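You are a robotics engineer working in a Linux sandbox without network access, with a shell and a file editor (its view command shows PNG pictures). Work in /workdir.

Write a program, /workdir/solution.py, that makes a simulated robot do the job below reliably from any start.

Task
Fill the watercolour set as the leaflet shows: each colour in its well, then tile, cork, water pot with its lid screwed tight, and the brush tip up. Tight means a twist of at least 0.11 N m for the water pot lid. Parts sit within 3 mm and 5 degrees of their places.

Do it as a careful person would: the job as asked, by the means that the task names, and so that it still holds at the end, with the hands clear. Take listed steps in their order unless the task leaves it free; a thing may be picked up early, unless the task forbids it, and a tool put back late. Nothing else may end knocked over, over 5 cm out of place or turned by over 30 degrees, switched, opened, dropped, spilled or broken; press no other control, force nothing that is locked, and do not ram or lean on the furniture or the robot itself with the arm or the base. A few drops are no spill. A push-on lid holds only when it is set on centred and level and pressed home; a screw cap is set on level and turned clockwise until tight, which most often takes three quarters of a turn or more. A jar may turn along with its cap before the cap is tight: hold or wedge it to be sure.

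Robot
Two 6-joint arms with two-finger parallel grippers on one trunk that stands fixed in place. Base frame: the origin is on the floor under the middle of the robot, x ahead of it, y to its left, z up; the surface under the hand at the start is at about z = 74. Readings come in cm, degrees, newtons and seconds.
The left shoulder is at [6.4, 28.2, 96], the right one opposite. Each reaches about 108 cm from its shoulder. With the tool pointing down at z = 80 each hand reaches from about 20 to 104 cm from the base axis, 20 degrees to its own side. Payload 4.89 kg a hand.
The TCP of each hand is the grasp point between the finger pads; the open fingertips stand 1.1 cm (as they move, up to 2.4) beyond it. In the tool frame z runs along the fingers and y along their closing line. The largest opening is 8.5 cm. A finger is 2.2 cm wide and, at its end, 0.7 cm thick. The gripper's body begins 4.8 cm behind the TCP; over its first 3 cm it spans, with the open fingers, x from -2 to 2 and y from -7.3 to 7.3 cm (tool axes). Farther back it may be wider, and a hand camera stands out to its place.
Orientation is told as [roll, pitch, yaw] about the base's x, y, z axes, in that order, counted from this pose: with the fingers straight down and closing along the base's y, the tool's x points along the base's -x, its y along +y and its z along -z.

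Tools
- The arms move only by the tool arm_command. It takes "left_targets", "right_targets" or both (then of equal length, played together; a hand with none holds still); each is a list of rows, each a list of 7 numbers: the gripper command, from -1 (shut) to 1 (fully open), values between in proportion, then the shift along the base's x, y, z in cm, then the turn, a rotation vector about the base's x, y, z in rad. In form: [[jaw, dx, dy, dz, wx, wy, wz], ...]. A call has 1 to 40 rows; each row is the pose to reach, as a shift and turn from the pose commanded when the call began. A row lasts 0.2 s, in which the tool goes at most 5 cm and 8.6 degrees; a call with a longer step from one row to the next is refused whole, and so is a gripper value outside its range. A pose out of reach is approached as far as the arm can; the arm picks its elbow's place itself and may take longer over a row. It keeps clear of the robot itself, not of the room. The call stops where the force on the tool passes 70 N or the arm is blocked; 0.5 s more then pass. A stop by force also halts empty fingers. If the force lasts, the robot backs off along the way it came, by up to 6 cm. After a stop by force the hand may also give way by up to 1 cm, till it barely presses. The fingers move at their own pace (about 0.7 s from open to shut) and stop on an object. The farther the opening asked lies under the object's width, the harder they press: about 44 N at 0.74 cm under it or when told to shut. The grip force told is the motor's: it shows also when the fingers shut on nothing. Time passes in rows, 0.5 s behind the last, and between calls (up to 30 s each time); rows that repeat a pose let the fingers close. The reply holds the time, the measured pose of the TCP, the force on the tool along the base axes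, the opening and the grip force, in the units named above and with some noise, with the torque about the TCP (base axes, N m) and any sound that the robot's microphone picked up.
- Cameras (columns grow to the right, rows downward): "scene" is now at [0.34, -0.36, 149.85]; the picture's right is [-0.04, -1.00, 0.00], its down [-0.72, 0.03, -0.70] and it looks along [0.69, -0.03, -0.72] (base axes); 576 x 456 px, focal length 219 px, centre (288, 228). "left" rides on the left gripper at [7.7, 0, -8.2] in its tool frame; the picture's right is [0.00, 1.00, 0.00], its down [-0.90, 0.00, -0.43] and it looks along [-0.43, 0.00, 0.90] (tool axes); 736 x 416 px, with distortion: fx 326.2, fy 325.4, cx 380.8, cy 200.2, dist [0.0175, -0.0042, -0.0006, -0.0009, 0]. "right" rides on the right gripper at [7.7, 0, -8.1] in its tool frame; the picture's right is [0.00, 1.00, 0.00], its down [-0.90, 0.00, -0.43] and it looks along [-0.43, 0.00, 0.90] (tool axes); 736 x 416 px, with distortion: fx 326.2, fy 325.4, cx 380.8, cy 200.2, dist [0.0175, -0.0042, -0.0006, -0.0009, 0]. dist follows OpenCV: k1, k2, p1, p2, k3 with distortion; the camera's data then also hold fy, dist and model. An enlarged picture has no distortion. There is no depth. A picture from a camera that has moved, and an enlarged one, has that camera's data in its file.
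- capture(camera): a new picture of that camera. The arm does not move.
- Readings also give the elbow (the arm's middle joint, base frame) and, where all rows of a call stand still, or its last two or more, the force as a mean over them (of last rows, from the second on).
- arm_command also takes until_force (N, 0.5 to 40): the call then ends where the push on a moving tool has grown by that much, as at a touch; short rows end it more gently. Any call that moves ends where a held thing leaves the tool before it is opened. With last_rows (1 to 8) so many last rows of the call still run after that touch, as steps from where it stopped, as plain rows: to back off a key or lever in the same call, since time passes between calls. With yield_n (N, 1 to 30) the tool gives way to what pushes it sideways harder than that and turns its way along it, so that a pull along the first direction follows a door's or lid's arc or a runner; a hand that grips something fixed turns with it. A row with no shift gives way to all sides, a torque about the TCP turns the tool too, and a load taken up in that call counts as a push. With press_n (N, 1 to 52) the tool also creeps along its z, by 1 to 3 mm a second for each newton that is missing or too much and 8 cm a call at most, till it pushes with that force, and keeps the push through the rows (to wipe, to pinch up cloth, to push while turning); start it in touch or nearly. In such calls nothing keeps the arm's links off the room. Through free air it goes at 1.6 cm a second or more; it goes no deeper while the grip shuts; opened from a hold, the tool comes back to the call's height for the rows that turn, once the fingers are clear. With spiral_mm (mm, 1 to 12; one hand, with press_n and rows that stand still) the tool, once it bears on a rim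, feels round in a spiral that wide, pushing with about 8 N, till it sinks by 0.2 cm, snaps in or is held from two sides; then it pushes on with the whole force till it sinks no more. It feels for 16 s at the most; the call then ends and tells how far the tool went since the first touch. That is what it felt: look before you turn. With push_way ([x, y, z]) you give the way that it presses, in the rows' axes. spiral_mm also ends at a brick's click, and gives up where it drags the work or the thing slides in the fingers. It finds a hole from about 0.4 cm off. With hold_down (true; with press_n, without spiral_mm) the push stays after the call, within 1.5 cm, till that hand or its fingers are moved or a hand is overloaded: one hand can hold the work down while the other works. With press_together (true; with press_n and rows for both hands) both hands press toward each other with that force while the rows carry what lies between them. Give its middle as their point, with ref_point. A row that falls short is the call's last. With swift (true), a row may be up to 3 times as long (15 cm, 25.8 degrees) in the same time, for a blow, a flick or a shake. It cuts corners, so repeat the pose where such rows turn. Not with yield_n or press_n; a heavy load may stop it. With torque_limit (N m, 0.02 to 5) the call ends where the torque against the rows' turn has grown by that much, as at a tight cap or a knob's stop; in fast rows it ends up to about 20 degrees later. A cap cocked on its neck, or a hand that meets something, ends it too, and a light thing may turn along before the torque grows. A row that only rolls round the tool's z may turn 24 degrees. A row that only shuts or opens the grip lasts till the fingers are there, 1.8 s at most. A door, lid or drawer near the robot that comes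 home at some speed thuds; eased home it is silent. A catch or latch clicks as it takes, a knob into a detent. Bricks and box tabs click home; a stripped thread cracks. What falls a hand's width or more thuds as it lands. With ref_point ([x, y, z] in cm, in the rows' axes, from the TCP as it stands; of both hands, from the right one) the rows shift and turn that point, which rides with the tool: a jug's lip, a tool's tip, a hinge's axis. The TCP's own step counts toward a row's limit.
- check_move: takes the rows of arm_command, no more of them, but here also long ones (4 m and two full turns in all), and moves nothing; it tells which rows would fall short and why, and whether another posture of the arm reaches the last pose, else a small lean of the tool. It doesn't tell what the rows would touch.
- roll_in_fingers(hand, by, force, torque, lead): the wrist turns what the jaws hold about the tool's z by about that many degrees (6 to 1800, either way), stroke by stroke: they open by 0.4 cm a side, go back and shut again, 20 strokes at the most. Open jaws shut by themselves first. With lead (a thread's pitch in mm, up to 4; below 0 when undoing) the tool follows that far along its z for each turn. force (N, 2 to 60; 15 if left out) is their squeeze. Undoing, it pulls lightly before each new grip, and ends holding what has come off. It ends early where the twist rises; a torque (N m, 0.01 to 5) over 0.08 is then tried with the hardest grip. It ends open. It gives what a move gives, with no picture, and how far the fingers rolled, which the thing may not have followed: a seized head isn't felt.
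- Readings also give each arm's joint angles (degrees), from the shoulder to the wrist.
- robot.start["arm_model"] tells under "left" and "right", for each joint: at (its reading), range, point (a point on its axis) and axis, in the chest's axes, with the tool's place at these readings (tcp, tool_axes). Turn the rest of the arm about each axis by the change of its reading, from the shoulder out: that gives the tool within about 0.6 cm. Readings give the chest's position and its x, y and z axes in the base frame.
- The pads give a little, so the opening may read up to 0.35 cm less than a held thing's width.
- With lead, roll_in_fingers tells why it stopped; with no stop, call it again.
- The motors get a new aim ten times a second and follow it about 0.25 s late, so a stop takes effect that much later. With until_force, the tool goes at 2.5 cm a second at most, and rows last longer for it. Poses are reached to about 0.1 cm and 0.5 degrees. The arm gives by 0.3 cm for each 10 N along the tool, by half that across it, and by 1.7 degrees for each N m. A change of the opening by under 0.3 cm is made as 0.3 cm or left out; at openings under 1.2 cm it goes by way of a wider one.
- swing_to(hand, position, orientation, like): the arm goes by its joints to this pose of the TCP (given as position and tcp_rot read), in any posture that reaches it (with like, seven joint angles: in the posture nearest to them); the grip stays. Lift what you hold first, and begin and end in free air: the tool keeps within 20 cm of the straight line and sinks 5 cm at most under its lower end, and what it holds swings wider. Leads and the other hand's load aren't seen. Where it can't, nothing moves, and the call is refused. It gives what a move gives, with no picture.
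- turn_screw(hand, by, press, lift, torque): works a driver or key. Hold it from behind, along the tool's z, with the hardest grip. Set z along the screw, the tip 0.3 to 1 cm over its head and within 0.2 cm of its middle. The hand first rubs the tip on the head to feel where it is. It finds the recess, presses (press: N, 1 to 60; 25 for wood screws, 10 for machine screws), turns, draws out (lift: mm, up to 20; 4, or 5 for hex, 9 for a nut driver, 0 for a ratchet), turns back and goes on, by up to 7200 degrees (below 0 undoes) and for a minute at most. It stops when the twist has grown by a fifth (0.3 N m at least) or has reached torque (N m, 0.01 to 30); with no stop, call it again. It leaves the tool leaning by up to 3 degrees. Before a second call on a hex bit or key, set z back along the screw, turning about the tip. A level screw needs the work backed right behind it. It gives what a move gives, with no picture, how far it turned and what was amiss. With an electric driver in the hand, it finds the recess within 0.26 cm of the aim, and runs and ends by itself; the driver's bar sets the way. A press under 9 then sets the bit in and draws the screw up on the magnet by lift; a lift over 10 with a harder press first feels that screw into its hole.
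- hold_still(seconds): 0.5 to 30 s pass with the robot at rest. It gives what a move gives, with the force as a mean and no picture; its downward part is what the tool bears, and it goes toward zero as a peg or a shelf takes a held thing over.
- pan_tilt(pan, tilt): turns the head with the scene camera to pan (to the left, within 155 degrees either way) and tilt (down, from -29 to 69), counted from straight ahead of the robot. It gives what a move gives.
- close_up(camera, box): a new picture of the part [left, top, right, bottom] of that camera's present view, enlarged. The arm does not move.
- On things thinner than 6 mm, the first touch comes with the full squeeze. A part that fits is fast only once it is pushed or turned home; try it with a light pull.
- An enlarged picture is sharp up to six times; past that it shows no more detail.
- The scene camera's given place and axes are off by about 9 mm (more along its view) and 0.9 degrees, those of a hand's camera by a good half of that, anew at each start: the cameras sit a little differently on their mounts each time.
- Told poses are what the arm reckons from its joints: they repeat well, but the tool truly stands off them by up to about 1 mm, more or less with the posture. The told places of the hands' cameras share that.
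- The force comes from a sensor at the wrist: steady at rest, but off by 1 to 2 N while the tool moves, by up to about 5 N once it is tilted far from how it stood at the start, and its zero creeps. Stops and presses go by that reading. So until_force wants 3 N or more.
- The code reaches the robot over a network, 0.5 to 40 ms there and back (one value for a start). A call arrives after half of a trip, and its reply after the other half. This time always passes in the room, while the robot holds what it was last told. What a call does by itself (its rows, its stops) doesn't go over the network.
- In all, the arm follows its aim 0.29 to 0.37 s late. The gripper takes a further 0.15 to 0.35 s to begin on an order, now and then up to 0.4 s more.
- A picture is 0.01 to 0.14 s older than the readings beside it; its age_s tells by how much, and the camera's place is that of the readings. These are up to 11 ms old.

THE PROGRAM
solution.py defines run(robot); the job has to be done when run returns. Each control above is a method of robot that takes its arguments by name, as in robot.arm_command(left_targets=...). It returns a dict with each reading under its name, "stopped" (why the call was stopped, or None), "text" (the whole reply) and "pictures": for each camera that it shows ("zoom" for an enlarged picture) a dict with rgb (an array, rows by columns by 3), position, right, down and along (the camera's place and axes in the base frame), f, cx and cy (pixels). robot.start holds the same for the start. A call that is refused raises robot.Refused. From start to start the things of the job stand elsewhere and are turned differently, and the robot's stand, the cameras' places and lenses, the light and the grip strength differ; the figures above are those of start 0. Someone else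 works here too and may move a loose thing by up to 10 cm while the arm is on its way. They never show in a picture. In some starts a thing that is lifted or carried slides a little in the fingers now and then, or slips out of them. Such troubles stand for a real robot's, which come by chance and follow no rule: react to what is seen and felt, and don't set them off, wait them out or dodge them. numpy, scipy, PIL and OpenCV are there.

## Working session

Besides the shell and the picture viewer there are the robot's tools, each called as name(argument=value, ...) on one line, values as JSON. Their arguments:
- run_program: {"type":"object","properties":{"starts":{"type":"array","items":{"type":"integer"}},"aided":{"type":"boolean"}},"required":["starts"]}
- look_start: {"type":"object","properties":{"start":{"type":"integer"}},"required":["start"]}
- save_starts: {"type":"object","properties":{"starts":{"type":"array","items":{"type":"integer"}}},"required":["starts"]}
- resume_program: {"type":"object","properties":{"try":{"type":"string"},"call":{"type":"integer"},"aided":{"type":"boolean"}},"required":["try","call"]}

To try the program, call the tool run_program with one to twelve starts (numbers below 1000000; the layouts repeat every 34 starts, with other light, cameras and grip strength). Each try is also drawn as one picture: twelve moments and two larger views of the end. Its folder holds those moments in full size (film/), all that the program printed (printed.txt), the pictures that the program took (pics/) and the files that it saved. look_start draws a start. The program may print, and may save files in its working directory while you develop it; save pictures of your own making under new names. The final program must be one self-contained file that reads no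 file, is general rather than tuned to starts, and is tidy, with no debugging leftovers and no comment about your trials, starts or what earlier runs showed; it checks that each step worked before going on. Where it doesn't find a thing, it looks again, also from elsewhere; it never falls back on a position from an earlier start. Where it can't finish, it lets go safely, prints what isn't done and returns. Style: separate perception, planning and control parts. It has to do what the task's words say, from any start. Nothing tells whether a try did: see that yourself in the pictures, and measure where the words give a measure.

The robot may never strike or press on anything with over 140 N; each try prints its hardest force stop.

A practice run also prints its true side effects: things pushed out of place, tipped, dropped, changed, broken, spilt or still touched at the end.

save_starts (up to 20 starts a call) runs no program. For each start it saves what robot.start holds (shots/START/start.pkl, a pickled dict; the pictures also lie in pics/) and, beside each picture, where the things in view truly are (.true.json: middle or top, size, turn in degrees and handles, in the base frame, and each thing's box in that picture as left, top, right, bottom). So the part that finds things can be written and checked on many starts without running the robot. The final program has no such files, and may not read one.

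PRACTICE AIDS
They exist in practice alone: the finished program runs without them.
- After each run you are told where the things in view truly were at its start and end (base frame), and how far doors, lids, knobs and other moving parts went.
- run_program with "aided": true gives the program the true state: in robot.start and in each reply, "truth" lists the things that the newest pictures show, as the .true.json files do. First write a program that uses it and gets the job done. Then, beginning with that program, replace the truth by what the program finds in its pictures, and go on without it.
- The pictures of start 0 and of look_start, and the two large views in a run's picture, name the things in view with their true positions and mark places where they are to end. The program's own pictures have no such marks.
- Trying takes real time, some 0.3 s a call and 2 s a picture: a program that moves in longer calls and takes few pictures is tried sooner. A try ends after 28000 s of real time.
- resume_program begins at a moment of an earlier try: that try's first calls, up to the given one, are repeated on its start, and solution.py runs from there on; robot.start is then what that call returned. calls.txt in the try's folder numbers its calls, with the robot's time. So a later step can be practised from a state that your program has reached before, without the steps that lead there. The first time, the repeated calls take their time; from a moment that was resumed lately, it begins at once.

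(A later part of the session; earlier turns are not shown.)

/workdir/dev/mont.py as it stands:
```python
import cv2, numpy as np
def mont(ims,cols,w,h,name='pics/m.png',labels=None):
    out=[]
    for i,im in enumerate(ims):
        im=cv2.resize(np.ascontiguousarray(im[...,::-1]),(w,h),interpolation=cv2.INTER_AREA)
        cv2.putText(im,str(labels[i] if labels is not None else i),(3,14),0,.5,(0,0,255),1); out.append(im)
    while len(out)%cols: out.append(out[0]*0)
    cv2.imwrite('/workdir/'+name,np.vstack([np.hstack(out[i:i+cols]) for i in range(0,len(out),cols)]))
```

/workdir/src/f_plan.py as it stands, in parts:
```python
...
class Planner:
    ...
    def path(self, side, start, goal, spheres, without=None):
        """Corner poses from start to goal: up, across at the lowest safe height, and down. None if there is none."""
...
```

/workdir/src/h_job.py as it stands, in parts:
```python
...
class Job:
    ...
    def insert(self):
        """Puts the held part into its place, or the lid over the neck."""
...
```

View /workdir/pics/m.png

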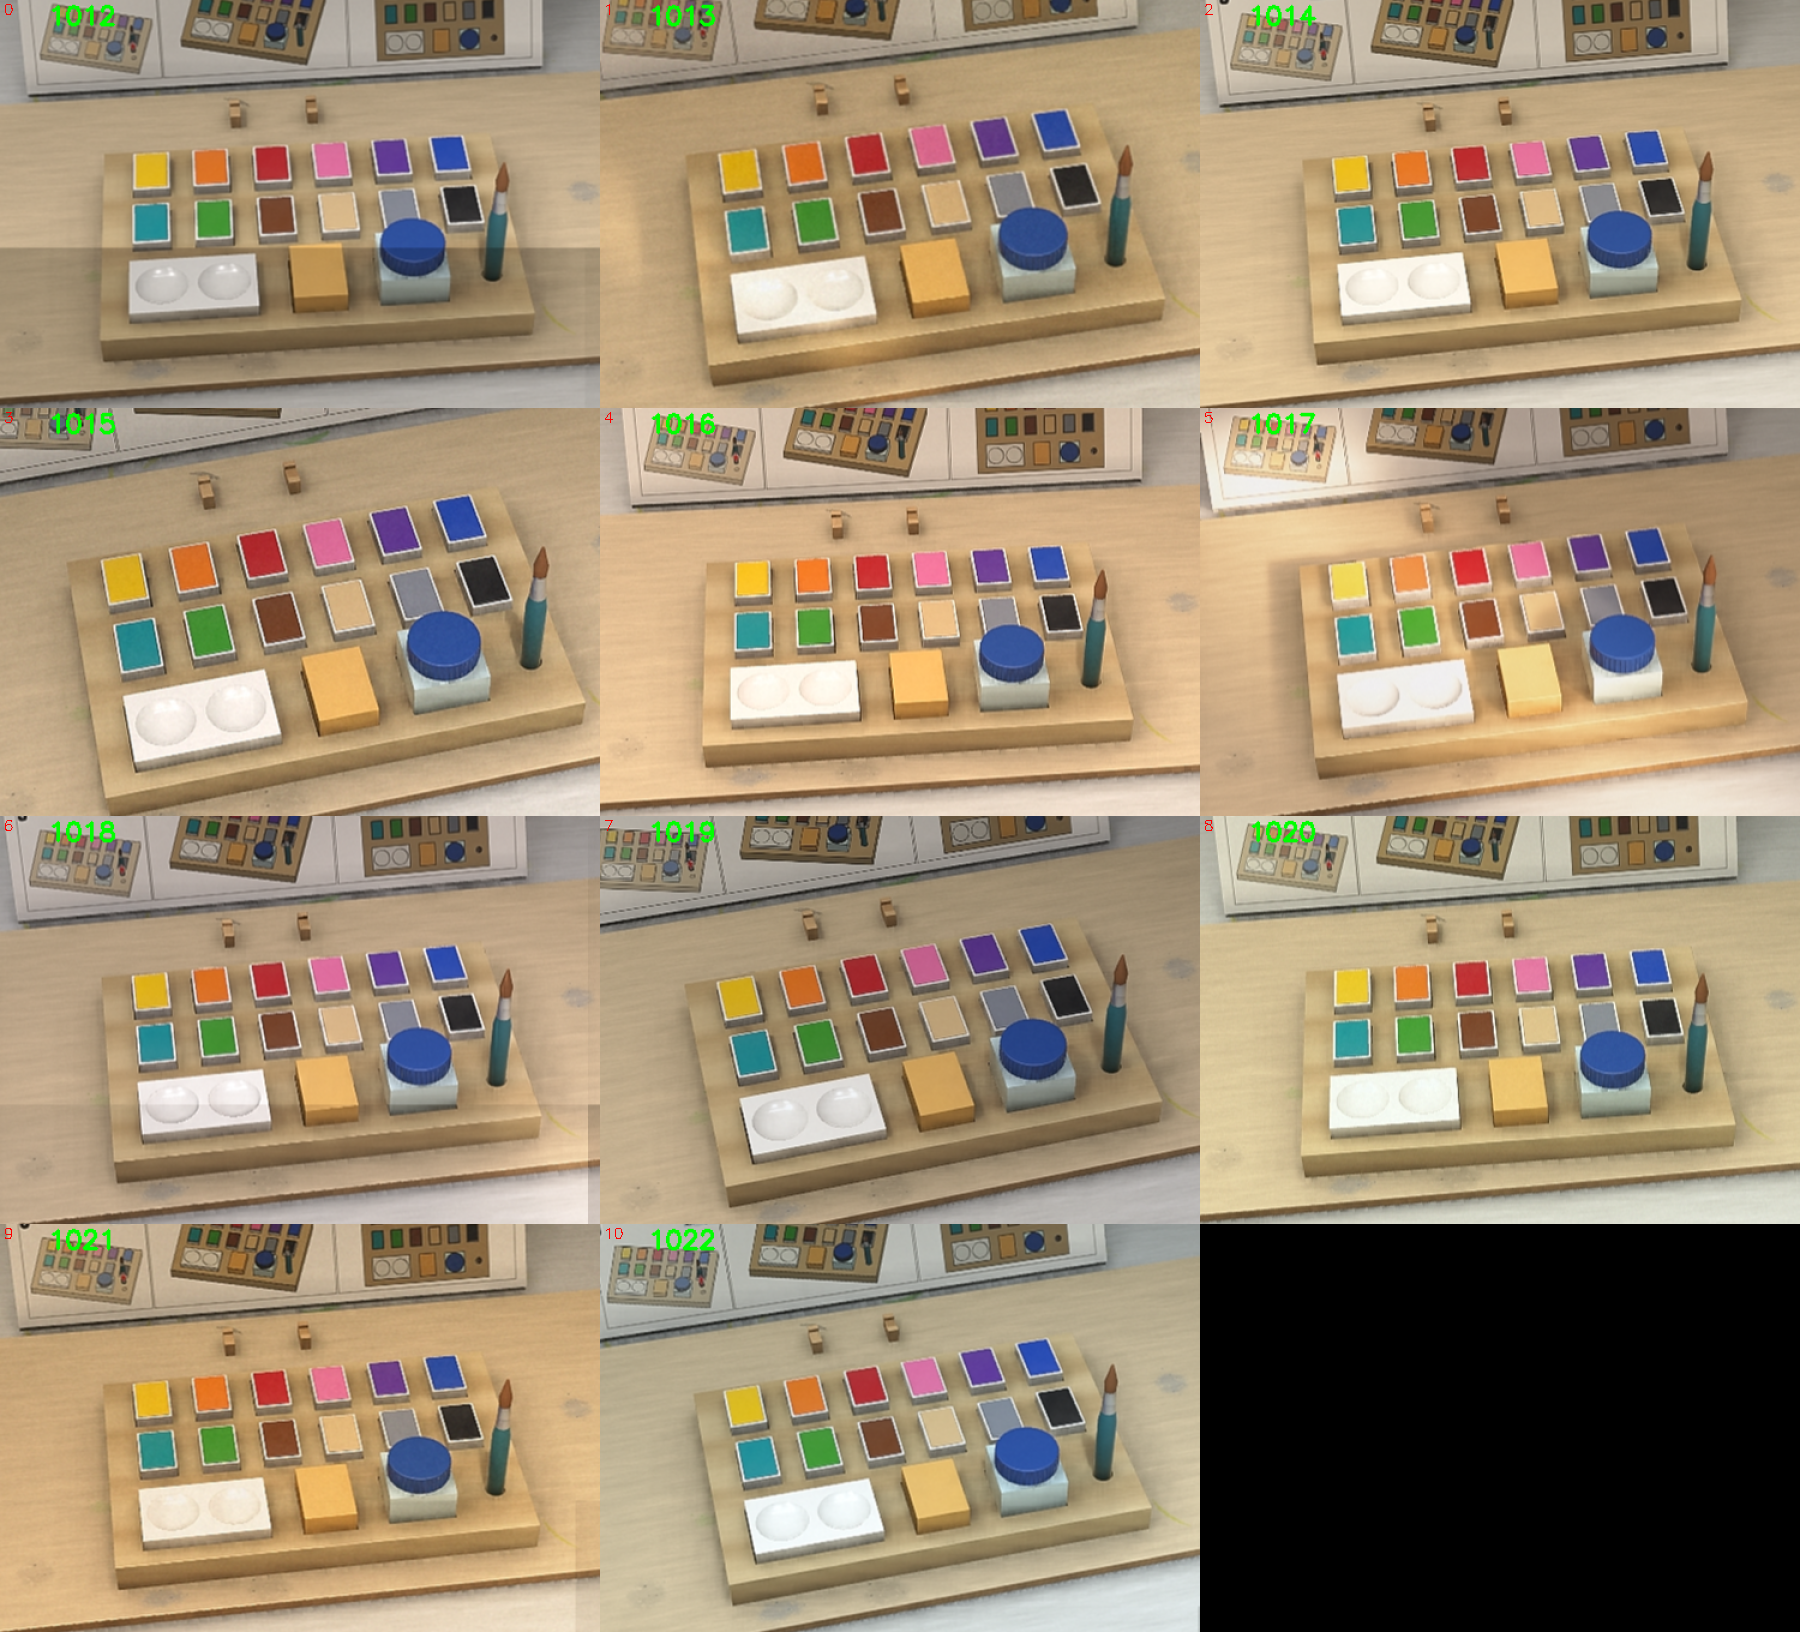

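```bash
cd /workdir && for s in 1016 1012; do echo == $s; tail -62 runs/024_start$s/calls.txt | awk '{printf "%s:%s:%s ", $1,$2,substr($4,1,3)}'; echo; ls runs/024_start$s/pics/*.png | sort -V | tail -42 | xargs -n1 basename | tr '\n' ' '; echo; done
```

```text
== 1016
295:561.1:arm 296:562.6:arm 297:567.9:arm 298:567.9:cap 299:571.3:arm 300:574.9:arm 301:583.4:arm 302:591.8:arm 303:594.7:arm 304:596.8:arm 305:601.5:arm 306:605.8:arm 307:607.6:arm 308:618.1:arm 309:626.6:arm 310:629.7:arm 311:630.8:arm 312:631.8:arm 313:632.9:arm 314:633.9:arm 315:635.0:arm 316:636.0:arm 317:637.9:arm 318:639.6:arm 319:639.6:cap 320:645.6:arm 321:645.7:clo 322:648.1:arm 323:648.2:clo 324:651.3:arm 325:651.3:clo 326:654.2:arm 327:656.1:arm 328:657.5:arm 329:662.9:arm 330:664.7:arm 331:664.7:cap 332:672.6:arm 333:674.2:arm 334:675.9:arm 335:675.9:cap 336:679.4:arm 337:683.1:arm 338:683.2:cap 339:683.2:clo 340:683.3:clo 341:683.4:clo 342:683.4:clo 343:683.5:clo 344:683.6:clo 345:688.5:arm 346:688.5:clo 347:691.2:arm 348:691.2:clo 349:695.2:arm 350:695.2:cap 351:695.2:clo 352:695.3:clo 353:695.4:clo 354:695.5:clo 355:695.5:clo 356:695.6:clo 
280_zoom.png 282_zoom.png 284_zoom.png 290_left.png 294_left.png 297_zoom.png 300_zoom.png 302_zoom.png 307_right.png 311_right.png 313_zoom.png 315_zoom.png 318_zoom.png 323_right.png 325_right.png 329_right.png 331_zoom.png 333_zoom.png 336_zoom.png 341_right.png 364_right.png 366_zoom.png 368_zoom.png 370_zoom.png 377_right.png 381_right.png 384_scene.png 385_zoom.png 386_zoom.png 387_zoom.png 388_zoom.png 389_zoom.png 390_zoom.png 392_zoom.png 394_zoom.png 396_scene.png 397_zoom.png 398_zoom.png 399_zoom.png 400_zoom.png 401_zoom.png 402_zoom.png 
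== 1012
336:693.3:arm 337:693.3:cap 338:697.2:arm 339:697.3:cap 340:700.8:arm 341:700.8:cap 342:706.0:arm 343:709.7:arm 344:726.7:arm 345:728.2:arm 346:729.5:arm 347:729.6:cap 348:734.8:arm 349:738.5:arm 350:755.4:arm 351:756.9:arm 352:758.3:arm 353:758.3:cap 354:763.6:arm 355:767.3:arm 356:784.2:arm 357:785.8:arm 358:787.3:arm 359:793.7:arm 360:793.8:cap 361:797.5:arm 362:799.3:arm 363:801.0:arm 364:802.5:arm 365:806.3:arm 366:806.3:cap 367:806.4:clo 368:806.4:clo 369:806.5:clo 370:806.6:clo 371:806.6:clo 372:806.7:clo 373:811.7:arm 374:811.7:clo 375:814.1:arm 376:814.1:clo 377:816.6:arm 378:816.6:clo 379:819.8:arm 380:821.8:arm 381:823.3:arm 382:828.9:arm 383:828.9:cap 384:834.2:arm 385:837.9:arm 386:844.5:arm 387:846.3:arm 388:848.0:arm 389:848.0:cap 390:853.9:arm 391:853.9:cap 392:853.9:clo 393:854.0:clo 394:854.1:clo 395:854.1:clo 396:854.2:clo 397:854.3:clo 
307_zoom.png 308_zoom.png 309_zoom.png 310_zoom.png 312_zoom.png 314_zoom.png 316_zoom.png 321_right.png 326_right.png 328_zoom.png 330_zoom.png 332_zoom.png 339_right.png 369_right.png 371_zoom.png 373_zoom.png 375_zoom.png 382_right.png 384_right.png 386_right.png 393_right.png 399_right.png 407_right.png 413_scene.png 414_zoom.png 415_zoom.png 416_zoom.png 417_zoom.png 418_zoom.png 419_zoom.png 421_zoom.png 423_zoom.png 425_zoom.png 430_right.png 436_right.png 439_scene.png 440_zoom.png 441_zoom.png 442_zoom.png 443_zoom.png 444_zoom.png 445_zoom.png 
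```

```bash
cd /workdir && python3 - <<'EOF'
import sys; sys.path.insert(0,'dev')
from mont import *
import cv2
fs=[('1016',x) for x in '377_right 381_right 392_zoom'.split()]+[('1012',x) for x in '382_right 386_right 393_right 399_right 430_right 436_right'.split()]
ims=[]
for s,f in fs:
    im=cv2.imread(f'runs/024_start{s}/pics/{f}.png')[...,::-1].copy(); cv2.putText(im,s+' '+f,(40,25),0,.8,(0,255,0),2); ims.append(im)
mont(ims,3,600,340)
EOF
```

```text
(no output)
```

View /workdir/pics/m.png

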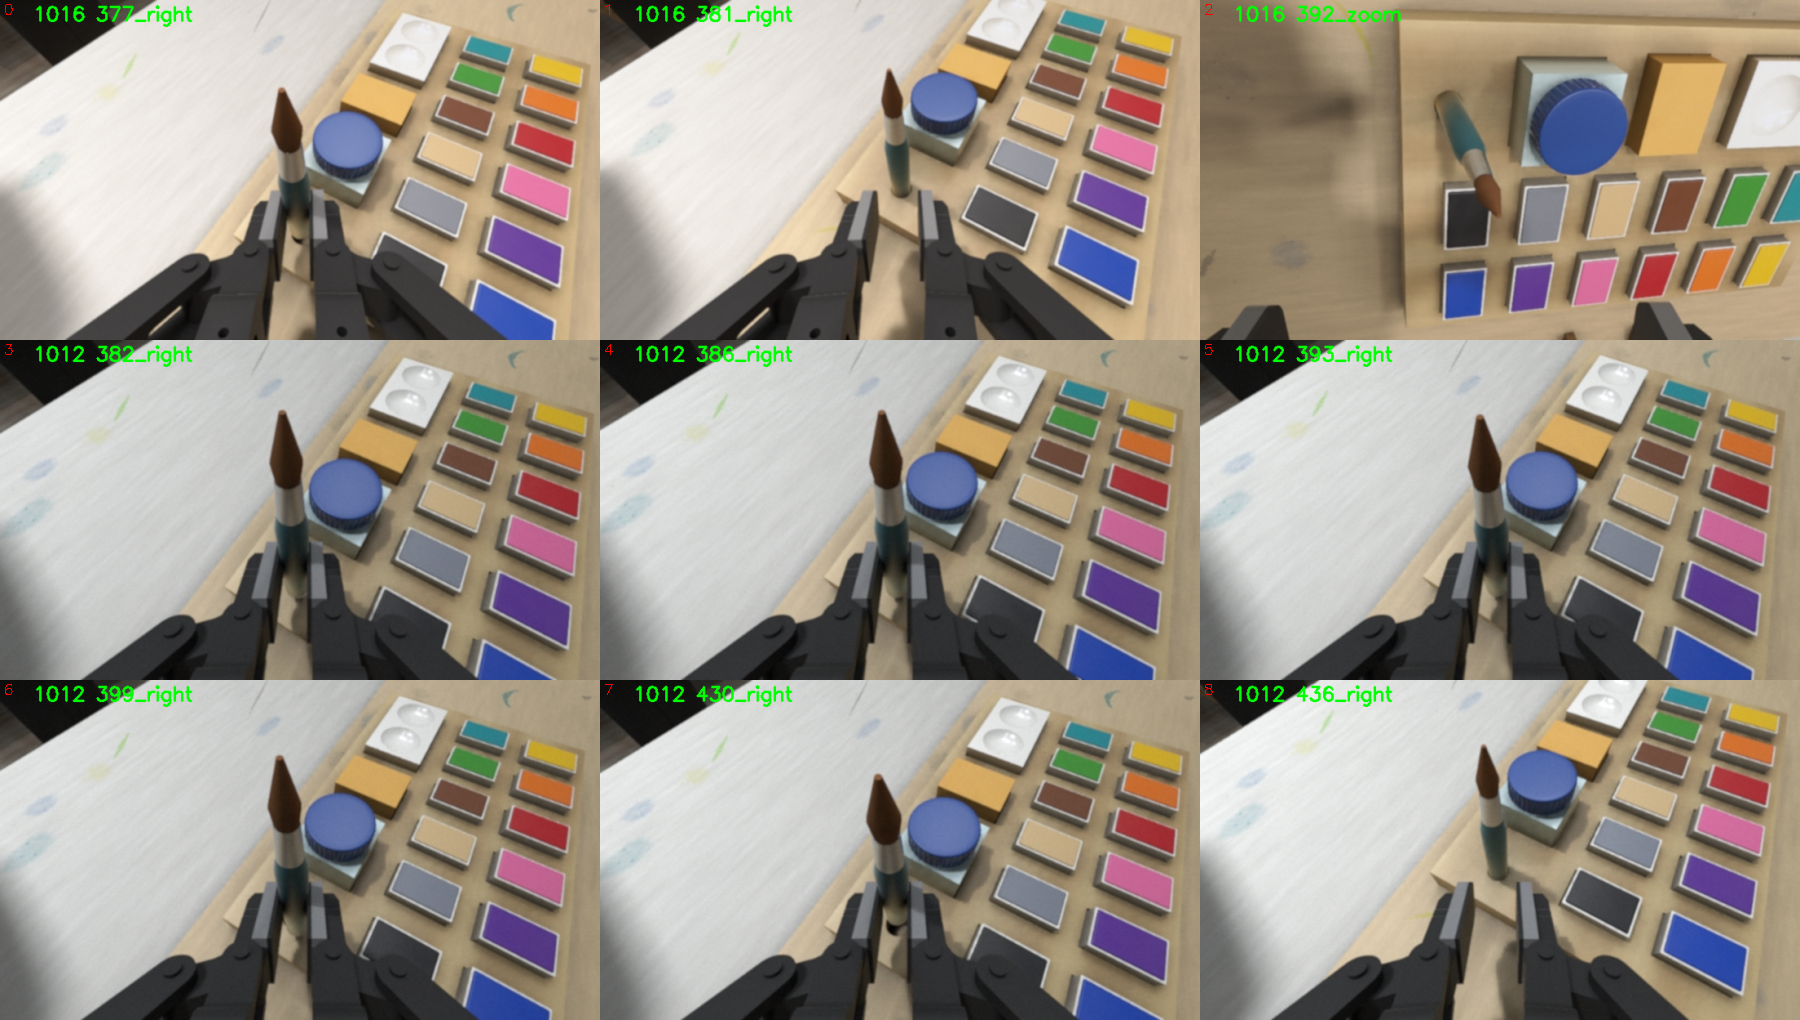

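```bash
cd /workdir && ls -la solution.py && wc -l solution.py && python3 -m py_compile solution.py && echo compiled && grep -nE "open\(|np\.load|imread|pickle|truth|\.save\(|imwrite" solution.py | head; diff -rq src src_bak_023 -x __pycache__ && echo "src = src_bak_023"; ls; ls -d runs/* 2>/dev/null | tail -5; md5sum solution.py; find . -name "solution.py" -not -path "./solution.py" | tail -5
```

```text
-rw-r--r-- 1 agent agent 114383 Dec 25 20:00 solution.py
2292 solution.py
compiled
src = src_bak_023
__pycache__
dev
pics
runs
shots
solution.py
src
src_bak_010
src_bak_011
src_bak_017
src_bak_021
src_bak_023
start0
runs/024_start1018
runs/024_start1019
runs/024_start1020
runs/024_start1021
runs/024_start1022
b6fa678d74810db0f26ee5368fa794b1  solution.py
./runs/019_start108/solution.py
./runs/011_start59/solution.py
./runs/020_start124/solution.py
./runs/005_start0/solution.py
./runs/023_start1000/solution.py
```

```bash
cd /workdir && sed -n 1,60p dev/ends.py; echo ------; sed -n 1,60p dev/lidh.py; echo ------; sed -n 1,60p solution.py
```

```text
"stitches the last overview of each try of a run, cropped to the holder; also the last hand picture"
import sys,glob,json,cv2,numpy as np
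sys.path.insert(0,'/workdir/dev')
from lib2 import *
ims=[];hands=[]
for d in sorted(glob.glob(f'/workdir/runs/{sys.argv[1]}_*')):
    fs=sorted(glob.glob(d+'/pics/*.png'),key=lambda f:int(f.split('/')[-1].split('_')[0]))
    i=max(k for k,f in enumerate(fs) if f.endswith('_scene.png'))
    def load(f):
        j=json.load(open(f[:-4]+'.json')); j['rgb']=cv2.imread(f)[...,::-1].copy(); return j
    s=load(fs[i]); parts=[load(f) for f in fs[i+1:]]
    k=parts[0]['f']/s['f']
    whole=dict(s,f=s['f']*k,cx=s['cx']*k,cy=s['cy']*k,rgb=np.zeros((int(456*k),int(576*k),3),np.uint8))
    for p in parts: paste(p,whole)
    v=View(whole,'scene',np.eye(4))
    fit=holder_as_told(v,np.array([70,-15,HOLDER_TOP]),(15,12),[-2,0,2,178,180,182]) if 0 else None
    im=whole['rgb'].astype(int); sat=((im.max(2)-im.min(2))>70)&((im[...,2]>im[...,0]+20)|(im[...,1]>im[...,0]+20))
    c=v.project(np.array([70,-15,78.])); m=np.zeros_like(sat); m[int(c[1])-150:int(c[1])+170,int(c[0])-300:int(c[0])+300]=1
    ys,xs=np.nonzero(sat&m); c=((np.percentile(xs,3)+np.percentile(xs,97))/2,np.median(ys)-15)
    crop=cv2.getRectSubPix(whole['rgb'],(500,340),(float(c[0]),float(c[1])))
    cv2.putText(crop,d.split('start')[-1],(40,20),0,.7,(0,255,0),2); ims.append(crop)
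    h=load(fs[i-1])['rgb']; cv2.putText(h,d.split('start')[-1],(40,25),0,.9,(0,255,0),2); hands.append(h)
mont(hands,3,600,340); import shutil; shutil.copy('/workdir/pics/m.png','/workdir/pics/hands.png')
mont(ims,3,600,408)
------
"lid height over the pot's shoulder, from the last overview, relative to the filled holder in the same picture"
import sys,glob,json,cv2,numpy as np
sys.path.insert(0,'/workdir/dev')
from lib2 import *
for run in sys.argv[1:]:
  out=[]
  for d in sorted(glob.glob(f'/workdir/runs/{run}_*')):
    fs=sorted(glob.glob(d+'/pics/*.png'),key=lambda f:int(f.split('/')[-1].split('_')[0]))
    i=max(k for k,f in enumerate(fs) if f.endswith('_scene.png'))
    def load(f):
        j=json.load(open(f[:-4]+'.json')); j['rgb']=cv2.imread(f)[...,::-1].copy(); return j
    s=load(fs[i]); parts=[load(f) for f in fs[i+1:]]; k=parts[0]['f']/s['f']
    whole=dict(s,f=s['f']*k,cx=s['cx']*k,cy=s['cy']*k,rgb=np.zeros((int(456*k),int(576*k),3),np.uint8))
    for p in parts: paste(p,whole)
    v=View(whole,'scene',np.eye(4))
    w=Workplace(np.eye(4),np.eye(4)); slab=HOLDER.bearing([(SHAPES[n],w.seat(n)) for n in STEPS if n not in('lid','brush')])
    h=max((fit_pose(slab,find_slab(v,slab,np.array([70,-15,HOLDER_TOP+dz]),(16,14),[-3,0,3,177,180,183]).pose,[v],.15,leeway(2,3)) for dz in(0,2,-2)),key=lambda f:f.support)
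    seat=h.pose@w.seat('lid')
    pot=fit_pose(POT,h.pose@w.seat('pot'),[v],.15,leeway(.1,.1,spin=1,rise=.005),[b.moved(seat).grown(.15) for b in LID.boxes]).pose
    seat=pose_of(carry(pot,Z*POT.size[2]),seat[:3,:3])
    f=fit_pose(LID,seat,[v],.3,leeway(.005,.1,rise=1.0))
    out.append(f"{d.split('start')[-1]}:{10*(f.pose-seat)[2,3]:+.1f}mm({f.support:.2f})")
  print(run,*out)
------
"""Fills the watercolour set as its leaflet shows.

Perception fits edge models of the parts to pictures: the head camera finds them, the hand cameras
measure them. Planning picks an arm and a grip for each part, with a stop on the table where a part has to be
turned over or handed to the other arm. Control carries the part to its well, lines it up by sight, lowers it
by touch and checks that it sits.
"""

import functools
import itertools

import cv2
import numpy as np
from scipy.optimize import least_squares, linear_sum_assignment
from scipy.spatial.transform import Rotation

# --------------------------------------------------------------------------------------
# The job. The holder's frame has x toward its back row and y to the left; lengths are in cm.
# --------------------------------------------------------------------------------------

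PAN_ROWS = {6.4: ("yellow", "orange", "red", "pink", "purple", "blue"),
            0.8: ("teal", "green", "brown", "beige", "grey", "black")}
PLACES = {colour: (x, 11.0 - 4.4 * column) for x, row in PAN_ROWS.items() for column, colour in enumerate(row)}
PLACES.update(tile=(-5.6, 8.2), cork=(-5.6, -0.2), pot=(-5.6, -6.6), brush=(-5.6, -12.2))
STEPS = ("red", "orange", "yellow", "blue", "purple", "pink", "brown", "green", "teal", "black", "grey", "beige",
         "tile", "cork", "pot", "lid", "brush")

# Each paint as it shows beside the white of its pan.
PAINTS = {"yellow": (0.96, 0.80, 0.17), "orange": (0.92, 0.50, 0.20), "red": (0.71, 0.18, 0.20),
          "pink": (0.93, 0.51, 0.71), "purple": (0.40, 0.26, 0.61), "blue": (0.20, 0.33, 0.74),
          "teal": (0.17, 0.58, 0.62), "green": (0.28, 0.58, 0.22), "brown": (0.47, 0.29, 0.21),
          "beige": (0.86, 0.74, 0.56), "grey": (0.53, 0.54, 0.60), "black": (0.19, 0.19, 0.20)}

TABLE_HEIGHT = 74.0
BOARD_SIZE = (31.0, 80.0, 0.9)
HOLDER_SIZE = (19.0, 29.0, 2.2)
HOLDER_TOP = TABLE_HEIGHT + BOARD_SIZE[2] + HOLDER_SIZE[2]
WELL_DEPTH = 0.7
HOLE_DEPTH = 1.7
LID_TWIST = 0.11
ATTEMPTS = 16


# --------------------------------------------------------------------------------------
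# Geometry. Poses are 4 x 4 matrices; lengths are in cm.
# --------------------------------------------------------------------------------------

X, Y, Z = np.eye(3)
TOOL_DOWN = np.diag([-1.0, 1.0, -1.0])


def unit(vector):
    vector = np.asarray(vector, float)
    return vector / np.maximum(np.linalg.norm(vector, axis=-1, keepdims=True), 1e-12)


def turn(axis, degrees):
    return Rotation.from_rotvec(unit(axis) * np.radians(degrees)).as_matrix()
```

```bash
cd /workdir && md5sum solution.py runs/023_start1000/solution.py runs/024_start1022/solution.py
```

```text
b6fa678d74810db0f26ee5368fa794b1  solution.py
b6fa678d74810db0f26ee5368fa794b1  runs/023_start1000/solution.py
b6fa678d74810db0f26ee5368fa794b1  runs/024_start1022/solution.py
```

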